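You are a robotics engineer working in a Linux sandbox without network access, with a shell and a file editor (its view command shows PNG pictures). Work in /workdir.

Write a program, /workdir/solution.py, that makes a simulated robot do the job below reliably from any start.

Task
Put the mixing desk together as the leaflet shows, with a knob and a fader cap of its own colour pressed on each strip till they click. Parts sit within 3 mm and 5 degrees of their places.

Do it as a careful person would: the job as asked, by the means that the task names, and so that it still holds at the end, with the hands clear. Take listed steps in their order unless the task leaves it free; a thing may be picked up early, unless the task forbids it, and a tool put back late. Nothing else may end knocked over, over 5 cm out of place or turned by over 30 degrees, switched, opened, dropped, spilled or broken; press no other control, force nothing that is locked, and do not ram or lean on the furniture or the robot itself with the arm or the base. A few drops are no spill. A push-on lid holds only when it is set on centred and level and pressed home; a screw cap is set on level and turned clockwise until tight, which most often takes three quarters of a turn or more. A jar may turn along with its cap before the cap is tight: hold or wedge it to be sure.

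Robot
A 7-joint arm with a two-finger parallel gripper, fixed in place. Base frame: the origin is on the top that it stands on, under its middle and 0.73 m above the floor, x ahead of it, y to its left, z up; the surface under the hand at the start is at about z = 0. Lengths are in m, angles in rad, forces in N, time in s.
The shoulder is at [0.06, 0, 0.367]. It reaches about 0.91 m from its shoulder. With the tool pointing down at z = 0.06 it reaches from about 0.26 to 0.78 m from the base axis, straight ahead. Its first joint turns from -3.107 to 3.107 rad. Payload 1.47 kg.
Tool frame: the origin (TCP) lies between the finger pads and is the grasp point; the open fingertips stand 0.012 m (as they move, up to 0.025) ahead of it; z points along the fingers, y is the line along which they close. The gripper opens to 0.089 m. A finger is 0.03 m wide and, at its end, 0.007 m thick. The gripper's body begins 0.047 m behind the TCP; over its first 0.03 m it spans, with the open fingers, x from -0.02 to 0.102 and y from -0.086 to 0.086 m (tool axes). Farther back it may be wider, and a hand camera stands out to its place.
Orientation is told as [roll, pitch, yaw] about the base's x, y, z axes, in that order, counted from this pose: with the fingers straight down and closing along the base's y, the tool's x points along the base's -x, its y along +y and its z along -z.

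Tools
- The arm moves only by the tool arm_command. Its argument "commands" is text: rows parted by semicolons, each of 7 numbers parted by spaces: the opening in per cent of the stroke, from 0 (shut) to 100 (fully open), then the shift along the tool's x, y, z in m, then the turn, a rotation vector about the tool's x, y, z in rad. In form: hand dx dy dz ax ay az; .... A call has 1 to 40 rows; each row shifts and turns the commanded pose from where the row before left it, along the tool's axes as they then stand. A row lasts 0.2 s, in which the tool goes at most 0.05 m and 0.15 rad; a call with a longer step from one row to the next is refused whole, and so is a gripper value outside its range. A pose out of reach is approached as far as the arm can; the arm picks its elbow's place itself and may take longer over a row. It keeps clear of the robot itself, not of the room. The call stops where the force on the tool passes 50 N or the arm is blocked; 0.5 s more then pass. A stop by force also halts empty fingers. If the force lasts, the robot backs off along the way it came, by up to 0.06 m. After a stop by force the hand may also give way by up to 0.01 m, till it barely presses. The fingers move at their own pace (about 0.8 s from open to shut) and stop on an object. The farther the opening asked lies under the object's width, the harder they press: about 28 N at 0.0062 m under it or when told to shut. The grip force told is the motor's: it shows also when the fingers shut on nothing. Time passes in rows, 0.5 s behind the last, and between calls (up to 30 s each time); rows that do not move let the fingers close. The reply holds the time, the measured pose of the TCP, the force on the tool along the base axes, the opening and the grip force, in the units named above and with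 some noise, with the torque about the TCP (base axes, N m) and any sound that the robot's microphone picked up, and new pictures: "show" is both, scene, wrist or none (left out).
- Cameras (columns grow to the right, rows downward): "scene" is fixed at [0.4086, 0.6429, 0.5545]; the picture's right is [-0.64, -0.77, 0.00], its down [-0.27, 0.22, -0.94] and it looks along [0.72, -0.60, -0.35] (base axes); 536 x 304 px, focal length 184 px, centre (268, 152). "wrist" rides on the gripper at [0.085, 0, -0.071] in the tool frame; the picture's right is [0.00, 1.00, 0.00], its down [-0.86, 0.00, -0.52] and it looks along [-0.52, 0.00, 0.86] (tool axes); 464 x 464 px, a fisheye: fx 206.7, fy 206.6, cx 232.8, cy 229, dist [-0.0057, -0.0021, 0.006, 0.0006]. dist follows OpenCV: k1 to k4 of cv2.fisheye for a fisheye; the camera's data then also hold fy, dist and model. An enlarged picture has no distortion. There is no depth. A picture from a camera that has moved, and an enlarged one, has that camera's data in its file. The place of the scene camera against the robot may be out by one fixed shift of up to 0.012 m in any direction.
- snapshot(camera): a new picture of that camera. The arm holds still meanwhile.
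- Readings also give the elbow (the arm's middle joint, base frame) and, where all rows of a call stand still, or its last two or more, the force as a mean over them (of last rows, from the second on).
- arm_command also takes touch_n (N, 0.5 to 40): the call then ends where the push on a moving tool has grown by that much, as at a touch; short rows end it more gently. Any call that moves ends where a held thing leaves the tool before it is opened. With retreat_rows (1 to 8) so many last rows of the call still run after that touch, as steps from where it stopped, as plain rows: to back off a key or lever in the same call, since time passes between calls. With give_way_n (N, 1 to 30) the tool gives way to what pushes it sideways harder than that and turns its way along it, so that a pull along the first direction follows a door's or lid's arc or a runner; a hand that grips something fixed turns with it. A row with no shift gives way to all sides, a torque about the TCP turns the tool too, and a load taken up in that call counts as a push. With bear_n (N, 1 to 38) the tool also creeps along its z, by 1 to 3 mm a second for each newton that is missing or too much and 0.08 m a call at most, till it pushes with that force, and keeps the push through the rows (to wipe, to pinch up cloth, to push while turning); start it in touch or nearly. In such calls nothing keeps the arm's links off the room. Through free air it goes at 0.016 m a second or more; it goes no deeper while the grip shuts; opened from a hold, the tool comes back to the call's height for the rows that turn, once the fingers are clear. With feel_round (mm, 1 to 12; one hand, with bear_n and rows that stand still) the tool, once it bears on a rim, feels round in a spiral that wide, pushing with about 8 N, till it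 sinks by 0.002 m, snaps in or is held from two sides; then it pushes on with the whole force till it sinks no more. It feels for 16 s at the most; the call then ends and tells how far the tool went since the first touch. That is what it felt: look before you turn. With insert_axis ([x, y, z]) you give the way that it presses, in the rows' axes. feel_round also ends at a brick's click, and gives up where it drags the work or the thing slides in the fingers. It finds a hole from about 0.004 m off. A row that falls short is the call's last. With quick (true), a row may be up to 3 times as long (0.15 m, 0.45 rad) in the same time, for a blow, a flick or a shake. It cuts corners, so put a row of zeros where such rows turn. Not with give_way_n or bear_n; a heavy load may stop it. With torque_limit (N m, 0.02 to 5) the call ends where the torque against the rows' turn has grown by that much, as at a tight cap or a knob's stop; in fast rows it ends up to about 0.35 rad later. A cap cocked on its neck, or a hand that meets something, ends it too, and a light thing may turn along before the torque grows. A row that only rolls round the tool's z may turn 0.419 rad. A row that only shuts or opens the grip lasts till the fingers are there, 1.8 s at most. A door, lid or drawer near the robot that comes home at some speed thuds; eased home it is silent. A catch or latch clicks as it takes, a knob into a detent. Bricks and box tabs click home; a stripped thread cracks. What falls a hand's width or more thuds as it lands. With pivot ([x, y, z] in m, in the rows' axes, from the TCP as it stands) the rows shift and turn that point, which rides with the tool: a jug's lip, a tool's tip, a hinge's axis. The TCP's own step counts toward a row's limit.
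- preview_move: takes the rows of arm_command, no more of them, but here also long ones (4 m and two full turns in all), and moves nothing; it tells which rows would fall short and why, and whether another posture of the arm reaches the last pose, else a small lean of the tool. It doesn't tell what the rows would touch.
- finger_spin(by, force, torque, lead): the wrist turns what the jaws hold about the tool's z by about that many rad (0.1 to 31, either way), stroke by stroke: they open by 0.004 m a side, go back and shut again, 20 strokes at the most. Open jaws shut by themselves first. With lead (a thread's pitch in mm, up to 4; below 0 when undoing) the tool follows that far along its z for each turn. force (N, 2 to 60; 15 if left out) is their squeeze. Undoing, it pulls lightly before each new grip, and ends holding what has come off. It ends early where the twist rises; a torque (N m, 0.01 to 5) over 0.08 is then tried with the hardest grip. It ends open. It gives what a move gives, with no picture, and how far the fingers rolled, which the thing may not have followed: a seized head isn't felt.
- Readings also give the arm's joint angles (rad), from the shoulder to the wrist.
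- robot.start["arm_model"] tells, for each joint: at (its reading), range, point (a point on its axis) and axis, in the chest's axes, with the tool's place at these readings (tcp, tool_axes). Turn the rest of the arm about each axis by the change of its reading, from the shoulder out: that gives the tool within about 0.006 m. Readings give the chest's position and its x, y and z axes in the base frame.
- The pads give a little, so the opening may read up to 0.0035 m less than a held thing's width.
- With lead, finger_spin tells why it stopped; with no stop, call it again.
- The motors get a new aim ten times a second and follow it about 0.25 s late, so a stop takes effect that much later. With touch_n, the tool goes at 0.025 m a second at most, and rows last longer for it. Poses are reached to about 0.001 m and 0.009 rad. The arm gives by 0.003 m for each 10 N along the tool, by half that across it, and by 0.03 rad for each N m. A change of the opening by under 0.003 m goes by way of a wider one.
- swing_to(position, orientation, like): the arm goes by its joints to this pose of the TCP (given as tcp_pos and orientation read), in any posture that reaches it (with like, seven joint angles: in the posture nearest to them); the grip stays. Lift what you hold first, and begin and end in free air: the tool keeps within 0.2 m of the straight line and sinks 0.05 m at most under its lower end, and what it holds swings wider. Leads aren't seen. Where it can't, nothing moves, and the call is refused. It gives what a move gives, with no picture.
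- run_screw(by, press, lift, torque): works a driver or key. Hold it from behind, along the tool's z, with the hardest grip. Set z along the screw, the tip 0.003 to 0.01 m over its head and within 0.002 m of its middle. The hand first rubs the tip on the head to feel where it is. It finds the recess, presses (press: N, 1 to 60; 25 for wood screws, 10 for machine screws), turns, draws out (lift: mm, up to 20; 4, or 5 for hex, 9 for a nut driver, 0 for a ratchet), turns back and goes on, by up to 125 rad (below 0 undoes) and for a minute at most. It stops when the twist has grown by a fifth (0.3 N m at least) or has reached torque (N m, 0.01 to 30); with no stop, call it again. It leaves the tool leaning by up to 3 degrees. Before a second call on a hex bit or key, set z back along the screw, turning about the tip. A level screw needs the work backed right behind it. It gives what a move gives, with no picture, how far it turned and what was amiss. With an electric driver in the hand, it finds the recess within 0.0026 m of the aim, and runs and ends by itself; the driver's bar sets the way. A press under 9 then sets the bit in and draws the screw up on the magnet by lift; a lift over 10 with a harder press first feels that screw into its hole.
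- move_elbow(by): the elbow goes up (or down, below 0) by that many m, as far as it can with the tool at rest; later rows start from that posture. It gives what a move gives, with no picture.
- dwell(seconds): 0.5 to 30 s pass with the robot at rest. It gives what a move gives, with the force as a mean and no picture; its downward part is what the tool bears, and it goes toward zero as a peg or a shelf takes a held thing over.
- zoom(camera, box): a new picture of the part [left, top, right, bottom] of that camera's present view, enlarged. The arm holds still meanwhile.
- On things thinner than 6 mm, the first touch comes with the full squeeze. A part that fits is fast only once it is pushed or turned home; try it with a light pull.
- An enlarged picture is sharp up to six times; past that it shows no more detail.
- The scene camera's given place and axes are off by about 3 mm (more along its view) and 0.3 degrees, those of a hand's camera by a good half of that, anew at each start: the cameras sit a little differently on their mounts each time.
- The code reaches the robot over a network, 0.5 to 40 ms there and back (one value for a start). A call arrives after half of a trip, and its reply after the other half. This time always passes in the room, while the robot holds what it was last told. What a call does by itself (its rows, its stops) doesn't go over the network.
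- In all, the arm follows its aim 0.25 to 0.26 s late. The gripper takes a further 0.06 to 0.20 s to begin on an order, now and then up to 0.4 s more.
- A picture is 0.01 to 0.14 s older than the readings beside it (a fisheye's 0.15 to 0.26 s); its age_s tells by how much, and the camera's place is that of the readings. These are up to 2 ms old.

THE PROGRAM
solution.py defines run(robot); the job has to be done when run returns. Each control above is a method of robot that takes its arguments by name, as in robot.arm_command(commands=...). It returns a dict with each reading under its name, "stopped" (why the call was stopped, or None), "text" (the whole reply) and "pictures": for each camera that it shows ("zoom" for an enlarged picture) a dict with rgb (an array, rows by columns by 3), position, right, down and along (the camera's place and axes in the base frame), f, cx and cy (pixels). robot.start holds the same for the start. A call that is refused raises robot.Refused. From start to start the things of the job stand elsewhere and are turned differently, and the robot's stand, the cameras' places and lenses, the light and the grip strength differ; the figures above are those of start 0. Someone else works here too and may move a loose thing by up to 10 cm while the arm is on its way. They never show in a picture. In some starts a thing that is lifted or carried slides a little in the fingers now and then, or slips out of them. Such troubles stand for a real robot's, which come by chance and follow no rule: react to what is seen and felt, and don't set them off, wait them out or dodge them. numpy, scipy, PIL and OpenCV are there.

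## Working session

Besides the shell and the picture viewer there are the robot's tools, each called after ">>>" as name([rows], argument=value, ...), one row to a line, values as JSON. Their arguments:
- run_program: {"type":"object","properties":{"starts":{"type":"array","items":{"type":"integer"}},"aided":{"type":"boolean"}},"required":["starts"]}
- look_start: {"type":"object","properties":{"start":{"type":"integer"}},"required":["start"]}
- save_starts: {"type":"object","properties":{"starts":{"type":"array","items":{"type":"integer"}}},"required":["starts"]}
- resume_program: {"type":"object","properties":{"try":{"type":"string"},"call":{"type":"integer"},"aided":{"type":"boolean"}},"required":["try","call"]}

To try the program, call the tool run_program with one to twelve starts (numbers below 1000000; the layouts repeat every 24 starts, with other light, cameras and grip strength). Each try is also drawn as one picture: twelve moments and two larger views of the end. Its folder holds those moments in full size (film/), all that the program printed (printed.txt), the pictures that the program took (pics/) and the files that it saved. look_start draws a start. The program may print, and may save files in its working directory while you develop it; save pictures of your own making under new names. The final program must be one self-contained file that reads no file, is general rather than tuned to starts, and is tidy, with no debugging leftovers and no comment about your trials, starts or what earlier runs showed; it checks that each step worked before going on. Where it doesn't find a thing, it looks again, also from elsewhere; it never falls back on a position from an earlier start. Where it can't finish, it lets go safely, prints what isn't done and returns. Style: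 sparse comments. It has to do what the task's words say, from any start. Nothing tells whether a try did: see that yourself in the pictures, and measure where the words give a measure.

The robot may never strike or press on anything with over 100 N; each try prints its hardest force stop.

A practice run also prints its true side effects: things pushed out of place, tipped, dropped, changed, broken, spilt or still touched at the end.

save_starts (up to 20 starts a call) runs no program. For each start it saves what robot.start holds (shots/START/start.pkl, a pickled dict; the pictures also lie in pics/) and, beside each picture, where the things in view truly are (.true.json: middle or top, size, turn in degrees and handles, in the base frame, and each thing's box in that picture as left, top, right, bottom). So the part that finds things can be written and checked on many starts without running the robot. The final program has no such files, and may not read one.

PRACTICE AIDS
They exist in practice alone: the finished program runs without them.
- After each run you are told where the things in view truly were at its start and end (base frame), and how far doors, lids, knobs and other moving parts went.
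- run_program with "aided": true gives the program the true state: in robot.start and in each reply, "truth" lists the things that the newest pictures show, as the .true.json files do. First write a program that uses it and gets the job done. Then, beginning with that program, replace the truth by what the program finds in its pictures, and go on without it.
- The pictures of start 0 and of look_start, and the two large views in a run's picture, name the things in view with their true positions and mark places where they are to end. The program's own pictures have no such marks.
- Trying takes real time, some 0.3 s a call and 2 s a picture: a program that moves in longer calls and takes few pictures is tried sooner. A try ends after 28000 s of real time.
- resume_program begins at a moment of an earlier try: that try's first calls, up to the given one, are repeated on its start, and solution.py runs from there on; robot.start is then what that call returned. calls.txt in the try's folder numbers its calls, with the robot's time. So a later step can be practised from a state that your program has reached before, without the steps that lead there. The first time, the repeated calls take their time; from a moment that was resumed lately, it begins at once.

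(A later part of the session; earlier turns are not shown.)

```bash
cd /workdir && ls && cat mk.sh && wc -l src/* && cat src/a_model.py
```

```text
__pycache__
ba.py
col.py
dev.py
e1.py
e2.py
e3.py
e4.py
e5.py
e6.py
e7.py
e8.py
f1.py
f2.py
f3.py
f4.py
f5.py
f6.py
lib0.py
lst.py
lst2.py
mk.sh
mont.py
mv.py
off.py
pics
runs
shots
solution.py
src
src_bak_024
st.py
start0
t1.py
t2.py
t3.py
t4.py
t5.py
v
#!/bin/bash
# mk.sh job-file [final]
cd /workdir
if [ "$2" = final ]; then cat src/a_model.py src/b_vision.py src/c_arm.py $1 | grep -v '#DEV' > solution.py
else cat src/a_model.py src/b_vision.py src/c_arm.py $1 src/z_dev.py > solution.py; fi
python3 -m py_compile solution.py
  151 src/a_model.py
  346 src/b_vision.py
  122 src/c_arm.py
  466 src/d_job.py
  210 src/old_job.py
   21 src/stage1.py
  429 src/tmp.py
   23 src/x1.py
    7 src/x2.py
   19 src/x3.py
   45 src/x4.py
   11 src/x5.py
   39 src/z_dev.py
 1889 total
"""Assemble the mixing desk as its leaflet shows: strips, then knobs, then fader caps."""
from collections import namedtuple
from itertools import product

import cv2
import numpy as np
from scipy.ndimage import map_coordinates
from scipy.optimize import least_squares
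from scipy.spatial.transform import Rotation

MM = 1e-3
DEG = np.pi / 180
BOARD = 11 * MM
STROKE = 89 * MM
# Heights of the TCP for searches, surveys and empty travel, and of the foot of a carried part.
ALOFT, LOOKOUT, HIGH, CLEAR = 0.36, 0.30, 0.18, 0.092
# Hue, its tolerance and the least saturation of each colour.
COLOURS = {'red': (359, 13, 0.45), 'yellow': (48, 10, 0.5),
           'green': (132, 35, 0.25), 'blue': (221, 22, 0.3)}


class Trouble(Exception):
    """A step did not work."""


# ---------------------------------------------------------------- poses (4 x 4)

def pose(at=(0, 0, 0), turn=(0, 0, 0)):
    T = np.eye(4)
    T[:3, :3] = Rotation.from_rotvec(turn).as_matrix()
    T[:3, 3] = at
    return T


def shift(x=0.0, y=0.0, z=0.0):
    return pose((x, y, z))


def flat(at, yaw=0.0):
    return pose(at, (0, 0, yaw))


def turned(T, degrees):
    return T @ pose(turn=(0, 0, degrees * DEG))


def at_height(T, z):
    return shift(z=z - T[2, 3]) @ T


def apply(T, points):
    return np.asarray(points) @ T[:3, :3].T + T[:3, 3]


def rotvec(T):
    return Rotation.from_matrix(T[:3, :3]).as_rotvec()


def heading(T):
    return np.arctan2(T[1, 0], T[0, 0])


def bearing(T):
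    return np.arctan2(T[1, 3], T[0, 3])


def tilt(T):
    return np.arccos(np.clip(T[2, 2], -1, 1))


def wrap(angle, period=2 * np.pi):
    return (angle + period / 2) % period - period / 2


def gap(A, B):
    return np.linalg.norm(A[:3, 3] - B[:3, 3])


inv = np.linalg.inv
DOWN = pose(turn=(np.pi, 0, 0))


# ---------------------------------------------------------------- the kit
# A part's origin is the middle of its printed top, and its x points to the desk's front.
# A mark is a row of point, normal, channel and half width. It lies on a line of that half
# width or, if that is zero, on an edge where the channel falls along the normal.

WHITE, BRIGHT, DARK, TINT = range(4)
Model = namedtuple('Model', 'name marks hull low high height width')


def spread(count):
    return (np.arange(count) + 1) * 2 / (count + 1) - 1


def outline_of(x, y, half_x, half_y, counts, channel, half=0.0, z=0.0):
    return [row for side in (-1, 1) for row in
            [(x + t * half_x, y + side * half_y, z, 0, side, 0, channel, half) for t in spread(counts[0])]
            + [(x + side * half_x, y + t * half_y, z, side, 0, 0, channel, half) for t in spread(counts[1])]]


def tick(x, y, half_length, count, half):
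    return [(x, y + t * half_length, 0, 1, 0, 0, WHITE, half) for t in spread(count)]


def ring(x, radius, count, channel, half=0.0):
    return [(x + radius * np.cos(a), radius * np.sin(a), 0, -np.cos(a), -np.sin(a), 0, channel, half)
            for a in np.arange(count) * 2 * np.pi / count]


def block(half_x, half_y, top, bottom, bevel=0.0):
    corners = [(sx * (half_x - bevel * (k != 0)), sy * (half_y - bevel * (k != 1)),
                z - sz * bevel * (k != 2))
               for sx, sy, (sz, z), k in product((-1, 1), (-1, 1), ((1, top), (-1, bottom)), range(3))]
    return sorted(set(corners))


def model(name, marks, hull, height, width):
    marks, hull = np.array(marks, float), np.array(hull, float) * MM
    marks[:, [0, 1, 2, 7]] *= MM
    low = np.append(hull.min(0)[:2], -height * MM)
    return Model(name, marks, hull, low, hull.max(0), height * MM, width * MM)


SLOTS = [-99, -33, 33, 99]
FRAME = model('frame',
              [row for y in SLOTS for row in outline_of(78.5, y, 7, 20, (4, 10), WHITE)
               + outline_of(-43.2, y, 3.5, 14, (2, 5), BRIGHT, z=-18.3)
               + outline_of(0, y, 67.65, 23.75, (12, 4), WHITE, half=0.8, z=-1.1)],
              block(88, 155, 3, -31), 31, 310)
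STRIP = model('strip',
              [row for i in range(7) for y in (-9, 9) for row in tick(-10.1 + 10.92 * i, y, 6.7, 3, 0.45)]
              + outline_of(22.7, 0, 35.7, 2, (16, 2), DARK) + ring(-37.8, 14.62, 32, WHITE, 0.33),
              block(66, 22, 0, -12), 33, 44)
KNOB = model('knob', ring(0, 5.95, 40, TINT),
             [(10.7 * np.cos(a), 10.7 * np.sin(a), z)
              for a in np.arange(24) * np.pi / 12 for z in (-0.7, -18.6)], 18.6, 22)
CAP = model('fader cap', tick(0, 0, 8, 20, 0.72), block(8, 11, -0.4, -18.5, 2), 18.5, 22)
PARTS = {part.name: part for part in (STRIP, KNOB, CAP)}
STRIP_SEAT = 14 * MM
POSTS = {'knob': -37.8 * MM, 'fader cap': 33.8 * MM}
POST_HEIGHT = 9 * MM

# The leaflet's easel, lying on its face: x runs from the fold along the face, the foot points up.
FOLD = 60 * DEG
RIM = 194 * np.array([np.cos(FOLD), 0, np.sin(FOLD)])
EASEL = model('easel',
              [(305, 211 * t, 0, 1, 0, 0, WHITE, 0) for t in spread(16)]
              + [(x, 211 * side, z, 0, side, 0, WHITE, 0) for side in (-1, 1) for x, _, z in
                 [(200 + 100 * t, 0, 0) for t in spread(8)] + [RIM * (0.6 + 0.4 * t) for t in spread(5)]],
              [(0, -211, 0), (305, 211, RIM[2])], 0, 422)
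```

```bash
cd /workdir && cat src/b_vision.py
```

```text
# ---------------------------------------------------------------- pictures

class View:
    """A wrist picture with its camera, corrected by the measured mount error."""

    def __init__(self, picture, tcp, opening, mount, gains):
        self.picture, self.tcp, self.opening = picture, tcp, opening
        self.given = np.eye(4)
        self.given[:3] = np.column_stack([picture[k] for k in ('right', 'down', 'along', 'position')])
        self.remount(mount)
        self.focal = np.array([picture['f'], picture.get('fy', picture['f'])])
        self.centre = np.array([picture['cx'], picture['cy']])
        self.lens = picture['dist'] if picture.get('model') == 'fisheye' else None
        self.rgb = cv2.GaussianBlur((picture['rgb'] * gains).astype(np.float32), (0, 0), 0.7)
        self.light, self.white = self.rgb.max(2), self.rgb.min(2)
        self.hsv = cv2.cvtColor(self.rgb, cv2.COLOR_RGB2HSV)
        around = cv2.blur(self.light, (15, 15)) + 5
        self.channels = {WHITE: self.white / around, BRIGHT: self.light / around, DARK: -self.light / around,
                         TINT: (self.light - self.white) / (self.light + 0.15 * self.light.mean())}

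    def remount(self, mount):
        axes = self.tcp[:3, :3]
        self.eye = self.given.copy()
        self.eye[:3, 3] += axes @ mount[:3]
        self.eye[:3, :3] = Rotation.from_rotvec(axes @ mount[3:]).as_matrix() @ self.given[:3, :3]

    def bend(self, angle):
        return angle * np.polyval([*self.lens[::-1], 1], angle ** 2)

    def project(self, points):
        q = (np.asarray(points) - self.eye[:3, 3]) @ self.eye[:3, :3]
        if self.lens is None:
            scale = 1 / np.maximum(q[..., 2], 1e-3)
        else:
            radius = np.maximum(np.hypot(q[..., 0], q[..., 1]), 1e-9)
            scale = self.bend(np.minimum(np.arctan2(radius, q[..., 2]), 1.5)) / radius
        return self.centre + self.focal * q[..., :2] * scale[..., None]

    def rays(self, pixels):
        xy = (np.asarray(pixels) - self.centre) / self.focal
        radius = np.maximum(np.linalg.norm(xy, axis=-1, keepdims=True), 1e-9)
        angle = np.arctan(radius) if self.lens is None else 2 * radius - self.bend(radius)
        return np.concatenate([xy / radius * np.sin(angle), np.cos(angle)], -1) @ self.eye[:3, :3].T

    def on_plane(self, pixels, z):
        rays = self.rays(pixels)
        return self.eye[:3, 3] + rays * ((self.eye[2, 3] - z) / np.maximum(-rays[..., 2:], 0.05))

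    def meets(self, points, T, low, high):
        """Whether the box in frame T stands between the camera and each point."""
        eye = apply(inv(T), self.eye[:3, 3])
        way = apply(inv(T), points) - eye + 1e-12
        a, b = (np.asarray(low) - eye) / way, (np.asarray(high) - eye) / way
        near, far = np.minimum(a, b).max(-1), np.maximum(a, b).min(-1)
        return (near < far) & (near < 1) & (far > 0)

    def sees(self, points, covers=()):
        uv = self.project(points)
        size = np.array(self.light.shape[::-1])
        seen = ((uv > 3) & (uv < size - 4)).all(-1)
        if self.lens is not None:
            seen &= np.linalg.norm(uv - self.centre, axis=-1) < size[0] / 2 - 8
        half, tip = self.opening / 2, finger_lead(self.opening) + 2 * MM
        boxes = [(self.tcp, (-0.03, -0.09, -0.2), (0.03, 0.09, -0.044)),
                 (self.tcp, (-0.017, half, -0.06), (0.017, half + 0.014, tip)),
                 (self.tcp, (-0.017, -half - 0.014, -0.06), (0.017, -half, tip)),
                 (self.tcp, (-0.022, half + 0.005, -0.06), (0.022, 0.09, tip - 0.035)),
                 (self.tcp, (-0.022, -0.09, -0.06), (0.022, -half - 0.005, tip - 0.035))]
        boxes += [(T, part.low - MM, part.high + MM) for part, T in covers]
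        for box in boxes:
            seen &= ~self.meets(points, *box)
        return seen

    def sample(self, image, uv):
        return map_coordinates(image, [uv[..., 1], uv[..., 0]], order=1, mode='nearest')

    def plan(self, image, points, covers=()):
        """The image's values at these points, NaN where they are hidden."""
        return np.where(self.sees(points, covers), self.sample(image, self.project(points)), np.nan)

    def mask(self, colour):
        hue, spread, least = COLOURS[colour]
        h, s, v = cv2.split(self.hsv)
        return ((abs(wrap(h - hue, 360)) < spread) & (s > least) & (s * v > 7)).astype(np.uint8)

    def blobs(self, colour, least=6):
        """Outlines of the patches of a colour."""
        mask = cv2.morphologyEx(self.mask(colour), cv2.MORPH_CLOSE, np.ones((3, 3), np.uint8))
        outlines, _ = cv2.findContours(mask, cv2.RETR_EXTERNAL, cv2.CHAIN_APPROX_NONE)
        return [c[:, 0].astype(np.float32) for c in outlines if cv2.contourArea(c) >= least]

    def footprint(self, outline, z):
        """Pose (x along the longer side) and size of the level rectangle around an outline."""
        middle, size, angle = cv2.minAreaRect(self.on_plane(outline, z)[:, :2].astype(np.float32))
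        return flat((*middle, z), (angle + 90 * (size[1] > size[0])) * DEG), np.sort(size)[::-1]


def finger_lead(opening):
    """How far the fingertips stand ahead of the TCP."""
    return np.interp(opening / MM, [0, 22, 34, 45, 55, 70, 89], [25, 25.2, 24.6, 23.5, 22, 18.4, 12.3]) * MM


def outline_marks(view, part, T):
    """Marks along the part's silhouette as this view sees it."""
    uv = view.project(apply(T, part.hull)).astype(np.float32)
    loop = part.hull[cv2.convexHull(uv, returnPoints=False)[:, 0]]
    eye = apply(inv(T), view.eye[:3, 3])
    rows = []
    for a, b in zip(loop, np.roll(loop, -1, 0)):
        normal = np.cross(b - a, a - eye)
        normal *= np.sign(normal @ (a - loop.mean(0))) / (np.linalg.norm(normal) + 1e-12)
        count = int(np.ceil(np.linalg.norm(b - a) / (2 * MM)))
        rows += [(*(a + (b - a) * (i + 0.5) / count), *normal, TINT, 0) for i in range(count)]
    return np.array(rows)


Edges = namedtuple('Edges', 'points pixels normals valid')


def find_edges(view, part, T, reach, outline=False, covers=()):
    """Search across each visible mark for the edge that it makes in the picture."""
    facing = apply(inv(T), view.eye[:3, 3])
    marks = part.marks if facing[2] > 0.2 * np.linalg.norm(facing) else part.marks[:0]
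    if outline:
        marks = np.vstack([marks, outline_marks(view, part, T)])
    marks = marks[view.sees(apply(T, marks[:, :3]), covers)]
    points, out = marks[:, :3], marks[:, 3:6]
    uv = view.project(apply(T, points))
    across = view.project(apply(T, points + 0.1 * MM * out)) - uv
    along = view.project(apply(T, points + 0.1 * MM * np.cross(out, (0, 0, 1)))) - uv
    normals = along[:, ::-1] * (1, -1)
    normals[out[:, 2] != 0] = across[out[:, 2] != 0]
    normals /= np.linalg.norm(normals, axis=1, keepdims=True) + 1e-12
    stretch = (normals * across).sum(1, keepdims=True)
    normals *= np.sign(stretch)
    span = np.maximum(abs(stretch) * reach / (0.1 * MM), 1.5)
    steps = np.arange(-np.ceil(span.max(initial=1)) - 1.5, np.ceil(span.max(initial=1)) + 2, 0.5)
    lines = uv[:, None] + steps[:, None] * normals[:, None]
    is_line = marks[:, 7:] > 0
    flank = (normals * is_line * np.maximum(abs(stretch) * marks[:, 7:] / (0.1 * MM), 1.2))[:, None]
    profile = np.zeros(lines.shape[:2])
    for kind, image in view.channels.items():
        own = marks[:, 6] == kind
        profile[own] = view.sample(image, (lines + flank)[own]) \
            - is_line[own] * view.sample(image, (lines - flank)[own])
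    fall, steps = profile[:, :-4] - profile[:, 4:], steps[2:-2]
    peak = (fall[:, 1:-1] >= fall[:, :-2]) & (fall[:, 1:-1] > fall[:, 2:]) & (abs(steps[1:-1]) <= span)
    merit = np.where(peak, fall[:, 1:-1], 0) * (1 - 0.6 * np.minimum((steps[1:-1] / span) ** 2, 1))
    best = merit.argmax(1) + 1
    a, b, c = (fall[np.arange(len(best)), best + k] for k in (-1, 0, 1))
    offset = steps[best] + np.clip(0.25 * (a - c) / np.minimum(a - 2 * b + c, -1e-9), -0.25, 0.25)
    return Edges(points, uv + offset[:, None] * normals, normals, merit.max(1) > 0.03)


def misfit(view, edges, T):
    return ((view.project(apply(T, edges.points)) - edges.pixels) * edges.normals).sum(1)


# How far a pose may stray from its guess along and about its own axes.
UNITS = np.array([MM] * 3 + [DEG] * 3)
LEVEL = UNITS * (10, 10, 0.2, 0.1, 0.1, 10)
LYING = UNITS * (20, 20, 20, 3, 3, 5)
SWUNG = UNITS * (5, 1, 5, 1, 8, 1)
SLID = UNITS * (0.2, 0.1, 2, 0.02, 0.02, 0.02)
Fit = namedtuple('Fit', 'pose score merit')


def fit(views, part, guess, slack, reach=3 * MM, outline=False, covers=()):
    """Refine a pose on the edges in the views; the score is the share of marks that agree."""
    slack = slack * (1, 1, 1, 1, 1, 1e-3 if part is KNOB else 1)
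    step = np.zeros(6)

    def errors(delta):
        T = guess @ pose(delta[:3], delta[3:])
        return np.concatenate([misfit(view, found, T) for view, found in zip(views, edges)])

    per_pixel = np.mean([gap(view.eye, guess) / view.focal[0] for view in views])
    for span in np.geomspace(reach, 0.5 * MM, 5):
        edges = [find_edges(view, part, guess @ pose(step[:3], step[3:]), span, outline, covers)
                 for view in views]
        valid = np.concatenate([found.valid for found in edges])
        if valid.sum() < 12:
            return Fit(guess, 0.0, 0.0)
        for _ in range(3):
            error = errors(step)
            slope = np.column_stack([errors(step + d) - error for d in np.eye(6) * 1e-5]) / 1e-5
            weight = valid / (1 + (error / max(0.3 * span / per_pixel, 0.5)) ** 2)
            normal = slope.T @ (slope * weight[:, None]) + np.diag(slack ** -2.0)
            step -= np.linalg.solve(normal, slope.T @ (weight * error) + step / slack ** 2)
    agree = valid & (abs(errors(step)) < max(0.4 * MM / per_pixel, 1.0))
    return Fit(guess @ pose(step[:3], step[3:]), agree.mean(), agree.sum() - 0.5 * (~agree).sum())


def best_fit(views, part, guesses, slack, good=0.85, **options):
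    """The first good fit from these guesses, or else the best."""
    best = Fit(guesses[0], 0.0, 0.0)
    for guess in guesses:
        best = max(best, fit(views, part, guess, slack, **options), key=lambda result: result.score)
        if best.score > good:
            break
    return best


def around(*poses):
    return [T @ shift(x * MM, y * MM) for x, y in ((0, 0), (3, 0), (-3, 0), (0, 3), (0, -3)) for T in poses]


def calibrate(views, frame):
    """The camera's mount error that lets all these views agree on one pose of the frame."""
    edges = [find_edges(view, FRAME, best_fit([view], FRAME, around(frame), LEVEL * (1, 1, 10, 3, 3, 1)).pose,
                        0.7 * MM) for view in views]

    def errors(x):
        T = frame @ flat((x[6], x[7], 0), x[8])
        for view in views:
            view.remount(x[:6])
        return np.concatenate([misfit(view, found, T)[found.valid] for view, found in zip(views, edges)]
                              + [x[:6] / (UNITS * (1, 1, 1, 0.1, 0.1, 0.1))])

    x = least_squares(errors, np.zeros(9), loss='soft_l1', f_scale=0.5, x_scale=1e-3).x
    return x[:6], frame @ flat((x[6], x[7], 0), x[8])


def level_grid(middle, z, cell, half=0.6):
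    x, y = np.meshgrid(*[cell * np.arange(-(half // cell), half // cell + 1)] * 2)
    return np.stack([x + middle[0], y + middle[1], np.full_like(x, z)], -1)


def spot_frame(view, cell=2 * MM):
    """Coarse pose of the frame, from its row of white labels on a dark body."""
    z = BOARD + FRAME.height
    grid = level_grid(view.eye[:3, 3], z, cell)
    shade = np.log(view.white + 8)
    plan = view.sample(shade, view.project(grid))
    bright = cv2.GaussianBlur(plan, (0, 0), 3 * MM / cell) - cv2.GaussianBlur(plan, (0, 0), 12 * MM / cell)
    labels = []
    for level in (0.1, 0.2, 0.3):
        _, _, stats, middles = cv2.connectedComponentsWithStats((bright > level).astype(np.uint8))
        fitting = (stats[:, 4] * cell ** 2 > 150 * MM ** 2) & (stats[:, 2:4].max(1) * cell < 55 * MM)
        labels += list(middles[fitting] * cell + grid[0, 0, :2])

    def shades(T, xs, ys, height=0.0):
        points = np.array([[(a, b + at, height) for a in xs for b in ys] for at in SLOTS]) * MM
        return view.sample(shade, view.project(apply(T, points))).mean(1)

    best = (0.25, None)
    for a, b in product(labels, labels):
        if abs(np.hypot(*(b - a)) - 132 * MM) > 8 * MM:
            continue
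        T = flat((*(a + b) / 2, z), np.arctan2(a[0] - b[0], b[1] - a[1])) @ shift(-78.5 * MM, 33 * MM)
        white = shades(T, (75, 78.5, 82), np.arange(-18, 19, 4)).min()
        dark = max(shades(T, xs, ys).max()
                   for xs, ys in product(((75, 78.5, 82), np.arange(-70, 70, 10)), ((-33, -32), (32, 33))))
        best = max(best, (white - dark, T), key=lambda r: r[0])
    return best[1]


def spot_easel(views, cell=8 * MM):
    """The pose at which a fallen easel's pale outline best matches the views."""
    grid = level_grid(views[0].eye[:3, 3], BOARD + FRAME.height, cell)
    plans = {z: np.dstack([view.plan(np.log(view.white + 8), grid + (0, 0, z)) for view in views])
             for z in set(EASEL.marks[:, 2])}
    options = []
    for yaw in np.arange(0, 360, 4) * DEG:
        score = 0
        for mark in EASEL.marks:
            flanks = apply(flat((0, 0, 0), yaw), mark[:3] + np.outer((-0.01, 0.01), mark[3:6]))
            inner, outer = (np.roll(plans[mark[2]], cells, (1, 0))
                            for cells in np.rint(-flanks[:, :2] / cell).astype(int))
            score += np.nansum(np.clip(inner - outer, -0.3, 0.25), 2)
        options.append((score.max(), flat(grid.reshape(-1, 3)[score.argmax()], yaw)))
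    return max(options, key=lambda option: option[0])[1]


def is_blank(view, easel):
    """Whether the easel's upper side has neither colour nor print."""
    points = apply(easel, [(x, y, 0) for x, y in product(np.linspace(0.15, 0.29, 20), np.linspace(-0.19, 0.19, 50))])
    white = view.plan(view.white, points)
    white = np.sort(white[~np.isnan(white)])
    return len(white) > 500 and white[20] > 0.35 * white[-20]


def bare_spots(views, easel, cell=5 * MM):
    """Places for the standing easel's fold, with bare table for it and for the hand behind it."""
    middle = easel[:3, 3] * (0.5, 0.5, 0)
    grid = level_grid(middle, 0.0, cell)
    panel = EASEL._replace(low=np.array([-15, -226, -15]) * MM, high=np.array([320, 226, 15]) * MM)
    covers = [(panel, easel), (panel, easel @ pose(RIM * MM, (0, -FOLD, 0)) @ shift(-0.305))]
    shades = np.array([np.dstack([view.plan(np.log(cv2.blur(channel, (3, 3)) + 8), grid, covers)
                                  for channel in cv2.split(view.rgb)]) for view in views])
    shades -= np.nanmedian(shades[:, np.linalg.norm(grid - middle, axis=-1) < 0.15], (0, 1))
    unlike = np.fmin.reduce(np.hypot(np.linalg.norm(np.diff(shades), axis=-1), 0.09 * shades[..., 1]))
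    doubt = np.nan_to_num(100 * np.clip(unlike / 0.06 - 1, 0, 1) ** 2, nan=0.5) * cell ** 2
    globals()['DOUBT'] = (unlike, doubt)  #DEV
    options = []
    for yaw in np.array([0, -15, 15, -30, 30]) * DEG:
        x, y, _ = np.moveaxis(apply(flat((0, 0, 0), -yaw), level_grid((0, 0), 0.0, cell, 0.35)), -1, 0)
        needed = (x < 0.03) & ((x > -0.21) & (abs(y) < 0.23) | (x > -0.3) & (abs(y) < 0.13))
        costs = cv2.filter2D(doubt, -1, needed.astype(float))
        options += [(cost + 0.1 * abs(yaw) + 0.2 * gap(pose(at), easel), flat(at, yaw))
                    for cost, at in zip(costs[::3, ::3].flat, grid[::3, ::3].reshape(-1, 3)) if cost < 0.035]
    return [T for _, T in sorted(options, key=lambda option: option[0])]


def patches(views, colour):
    """Pose and size of each patch of a colour that both views show at one place."""
    found = []
    middles = [[(blob, view.footprint(blob, BOARD)[0][:3, 3] - view.eye[:3, 3]) for blob in view.blobs(colour)]
               for view in views]
    first, second = (view.eye[:3, 3] for view in views)
    for (blob_a, a), (blob_b, b) in product(*middles):
        s, t = np.linalg.lstsq(np.column_stack([a, -b]), second - first, rcond=None)[0]
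        point = second + t * b
        if np.linalg.norm(first + s * a - point) > 6 * MM or not 0.5 < t < 1.5:
            continue
        (_, other), (T, size) = views[0].footprint(blob_a, point[2]), views[1].footprint(blob_b, point[2])
        if 12 * MM < size[0] < 170 * MM and size[1] > 7 * MM and 0.5 < size[0] / other[0] < 2:
            found.append((T, size))
    return found


def leaflet_rows(view):
    """Rows of four strips as the leaflet draws them: (colours from left to right, pixels)."""
    bars = {}
    for colour in COLOURS:
        shapes = [(c.mean(0), cv2.contourArea(cv2.convexHull(c)), c) for c in view.blobs(colour, 15)]
        bars[colour] = sorted(shapes, key=lambda s: -s[1])[:10]
    rows = []
    for group in product(*bars.values()):
        areas = [s[1] for s in group]
        if max(areas) > 3 * min(areas):
            continue
        middles = np.array([s[0] for s in group])
        rays = view.rays(middles)
        left = np.cross((0, 0, 1), rays.mean(0))
        order = np.argsort(-rays @ left)
        hops = np.diff(middles[order], axis=0)
        pitch = np.linalg.norm(hops.mean(0))
        if pitch < 4 or np.linalg.norm(hops - hops.mean(0), axis=1).max() > 0.3 * pitch:
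            continue
        across = hops.mean(0)[::-1] * (1, -1) / pitch
        if min(np.ptp(s[2] @ across) for s in group) > 1.0 * pitch and min(areas) > 0.4 * pitch ** 2:
            rows.append(([list(COLOURS)[i] for i in order], np.vstack([s[2] for s in group])))
    return rows
```

```bash
cd /workdir && cat src/c_arm.py src/z_dev.py
```

```text
# ---------------------------------------------------------------- the arm

class Arm:
    """Moves between poses of the TCP and takes pictures with the wrist camera."""

    def __init__(self, robot):
        self.robot, self.width, self.sounds = robot, STROKE, ''
        self.mount, self.gains = np.zeros(6), np.ones(3)
        self.read(robot.start)
        self.first = self.view(robot.start['pictures']['wrist'])
        links = robot.start['arm_model']
        shoulder, elbow, wrist, tcp = np.array([*links['point'][1:6:2], links['tcp']])
        self.shoulder = shoulder + robot.start['chest position']
        self.span = np.linalg.norm(elbow - shoulder) + np.linalg.norm(wrist - elbow)
        self.hand_length = (tcp - wrist) @ links['axis'][6]
        self.hand_offset = np.linalg.norm(np.cross(tcp - wrist, links['axis'][6]))

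    def read(self, reply):
        self.tcp = pose(reply['tcp_pos'])
        self.tcp[:3, :3] = Rotation.from_euler('xyz', reply['orientation']).as_matrix() * (-1, 1, -1)
        self.opening, self.stopped = reply['opening'], reply['stopped']
        self.sounds += f" {reply.get('heard') or ''}"

    def reaches(self, T):
        x, y, z = apply(inv(T), self.shoulder)
        return np.hypot(np.hypot(x, y) - self.hand_offset, z + self.hand_length) < self.span - 8 * MM

    def is_at(self, T):
        return gap(self.tcp, T) < 5 * MM and np.linalg.norm(rotvec(inv(self.tcp) @ T)) < 2 * DEG

    def commands(self, rows):
        hand = np.clip(100 * self.width / STROKE, 0, 100)
        return '; '.join(' '.join(f'{v:.5f}' for v in (hand, *row)) for row in rows)

    def send(self, rows, **options):
        self.read(self.robot.arm_command(commands=self.commands(rows), **options))

    def can_follow(self, path):
        steps = [inv(A) @ B for A, B in zip([self.tcp] + path, path)]
        reply = self.robot.preview_move(commands=self.commands([(*T[:3, 3], *rotvec(T)) for T in steps]))
        return 'every row is in reach' in reply['text']

    def move(self, goal, step=0.04, rest=1, **options):
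        """One straight call towards the goal; tells whether it got there."""
        way, turn = goal[:3, 3] - self.tcp[:3, 3], rotvec(inv(self.tcp) @ goal)
        count = int(max(np.linalg.norm(way) / step, np.linalg.norm(turn) / 0.12)) + 1
        axes = [(self.tcp @ pose(turn=turn * i / count))[:3, :3] for i in range(count)]
        rows = [(*(way @ A / count), *(turn / count)) for A in axes]
        self.send((rows + [(0,) * 6] * rest)[:40], **options)
        return not self.stopped and self.is_at(goal)

    def go(self, goal, **options):
        """A move through free air."""
        for _ in range(3):
            if self.move(goal, **options):
                return
            if self.stopped:
                break
        raise Trouble(f'a move fell short ({self.stopped or "out of reach"})')

    def feel(self, goal, force=4.0, step=4 * MM):
        """A slow move that ends at a touch; tells whether it got there."""
        return self.move(goal, max(step, gap(self.tcp, goal) / 35), rest=1, touch_n=force)

    def lower(self, goal, spare=0.0):
        """A careful descent; tells whether it came this near to the goal's height."""
        for _ in range(2):
            if self.feel(goal, 5.0, step=5 * MM) or self.stopped:
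                break
        return self.tcp[2, 3] < goal[2, 3] + (spare if self.stopped else 5 * MM)

    def wiggle(self, force):
        """Feel round for the way in, then bear straight down."""
        self.send([(0,) * 6] * 2, bear_n=force, feel_round=3, insert_axis=list(-self.tcp[2, :3]))

    def trim(self, goal, within=0.45 * MM):
        for _ in range(5):
            error = goal[:3, 3] - self.tcp[:3, 3]
            if np.hypot(*error[:2]) < within and abs(error[2]) < MM:
                return
            self.move(shift(*(-0.3 * error)) @ goal, rest=1)

    def travel(self, goal, step=0.04):
        """Straight up to the goal's height if that is higher, then across."""
        if self.tcp[2, 3] < goal[2, 3] - 3 * MM:
            rise = at_height(self.tcp, goal[2, 3])
            self.go(rise if self.reaches(rise) else at_height(self.tcp, HIGH), step=step, rest=0)
        if not self.is_at(goal):
            self.go(goal, step=step)

    def swing(self, angle):
        """Go high over the table at this bearing, elbow up, and look back towards the robot."""
        if self.tcp[2, 3] < ALOFT - 0.01:
            self.go(at_height(self.tcp, ALOFT))
        self.read(self.robot.swing_to(
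            position=[0.55 * np.cos(angle), 0.55 * np.sin(angle), ALOFT],
            orientation=[0, 0, np.pi], like=[angle, 0.1, 0, 1.85, 0, 1.2, angle]))
        return self.look()

    def grip(self, width):
        self.width = width
        self.send([(0,) * 6])

    def holds(self):
        return self.width == 0 and self.opening > 1.5 * MM

    def view(self, picture):
        return View(picture, self.tcp, self.opening, self.mount, self.gains)

    def look(self):
        return self.view(self.robot.snapshot(camera='wrist')['pictures']['wrist'])

    def zoom(self, points):
        """An enlarged picture that holds these points."""
        uv = self.first.project(apply(self.first.tcp @ inv(self.tcp), points))
        size = min(self.first.light.shape)
        half = np.clip(np.ptp(uv, axis=0).max() / 2 + 4, size / 12, size / 3)
        middle = np.clip((uv.min(0) + uv.max(0)) / 2, half, size - 1 - half)
        box = [int(v) for v in (*(middle - half), *(middle + half))]
        return self.view(self.robot.zoom(camera='wrist', box=box)['pictures']['zoom'])


# ---- development only
import pickle as _pk
np.set_printoptions(precision=2, suppress=True, linewidth=200)
def show(T): return np.r_[T[:3, 3] * 1e3, np.degrees(rotvec(T))]
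class _Rec:
    def __init__(s, robot):
        s._r = robot; s.start = robot.start; s.Refused = robot.Refused; s.n = 0; s.last = robot.start; s.truth = {}
        _pk.dump(robot.start, open('r000.pkl', 'wb')); s._note(robot.start)
    def _note(s, d):
        for t in d.get('truth') or []: s.truth[t['name']] = t
    def __getattr__(s, name):
        def call(**kw):
            d = getattr(s._r, name)(**kw); s.n += 1; s._note(d)
            if d.get('time', 0) > 700: raise SystemExit('dev time limit')
            if 'tcp_pos' in d:
                s.last = d
                extra = {k: v for k, v in kw.items() if k != 'commands'}
                log('   #%d %s' % (s.n, name), np.array(d['tcp_pos']) * 1e3, np.degrees(d['orientation']), 'F', d['ft_force'], 'T', d['ft_torque'], 'op', d['opening'], extra or '', (d['stopped'] or '')[:110], d.get('heard') or '')
            if d.get('pictures'):
                e = dict(d); e.update({k: s.last[k] for k in ('tcp_pos', 'orientation', 'opening')}); e['kw'] = kw
                _pk.dump(e, open('r%03d.pkl' % s.n, 'wb'))
                log('   #%d %s' % (s.n, name), kw)
            return d
        return call
_f = open('log.txt', 'w')
def log(*a): print(*a, file=_f, flush=True)
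def tru(colour, part):
    for k, t in REC.truth.items():
        if k.startswith(colour) and k.endswith(part.name): return t['centre'], t['yaw'], t['tilt']
    return (0, 0, 0), 0, 0
_run = run
if 'STAGE' not in globals(): STAGE = lambda job: None
def run(robot):
    global REC
    REC = _Rec(robot)
    try: _run(REC)
    except SystemExit as e: print(e)
```

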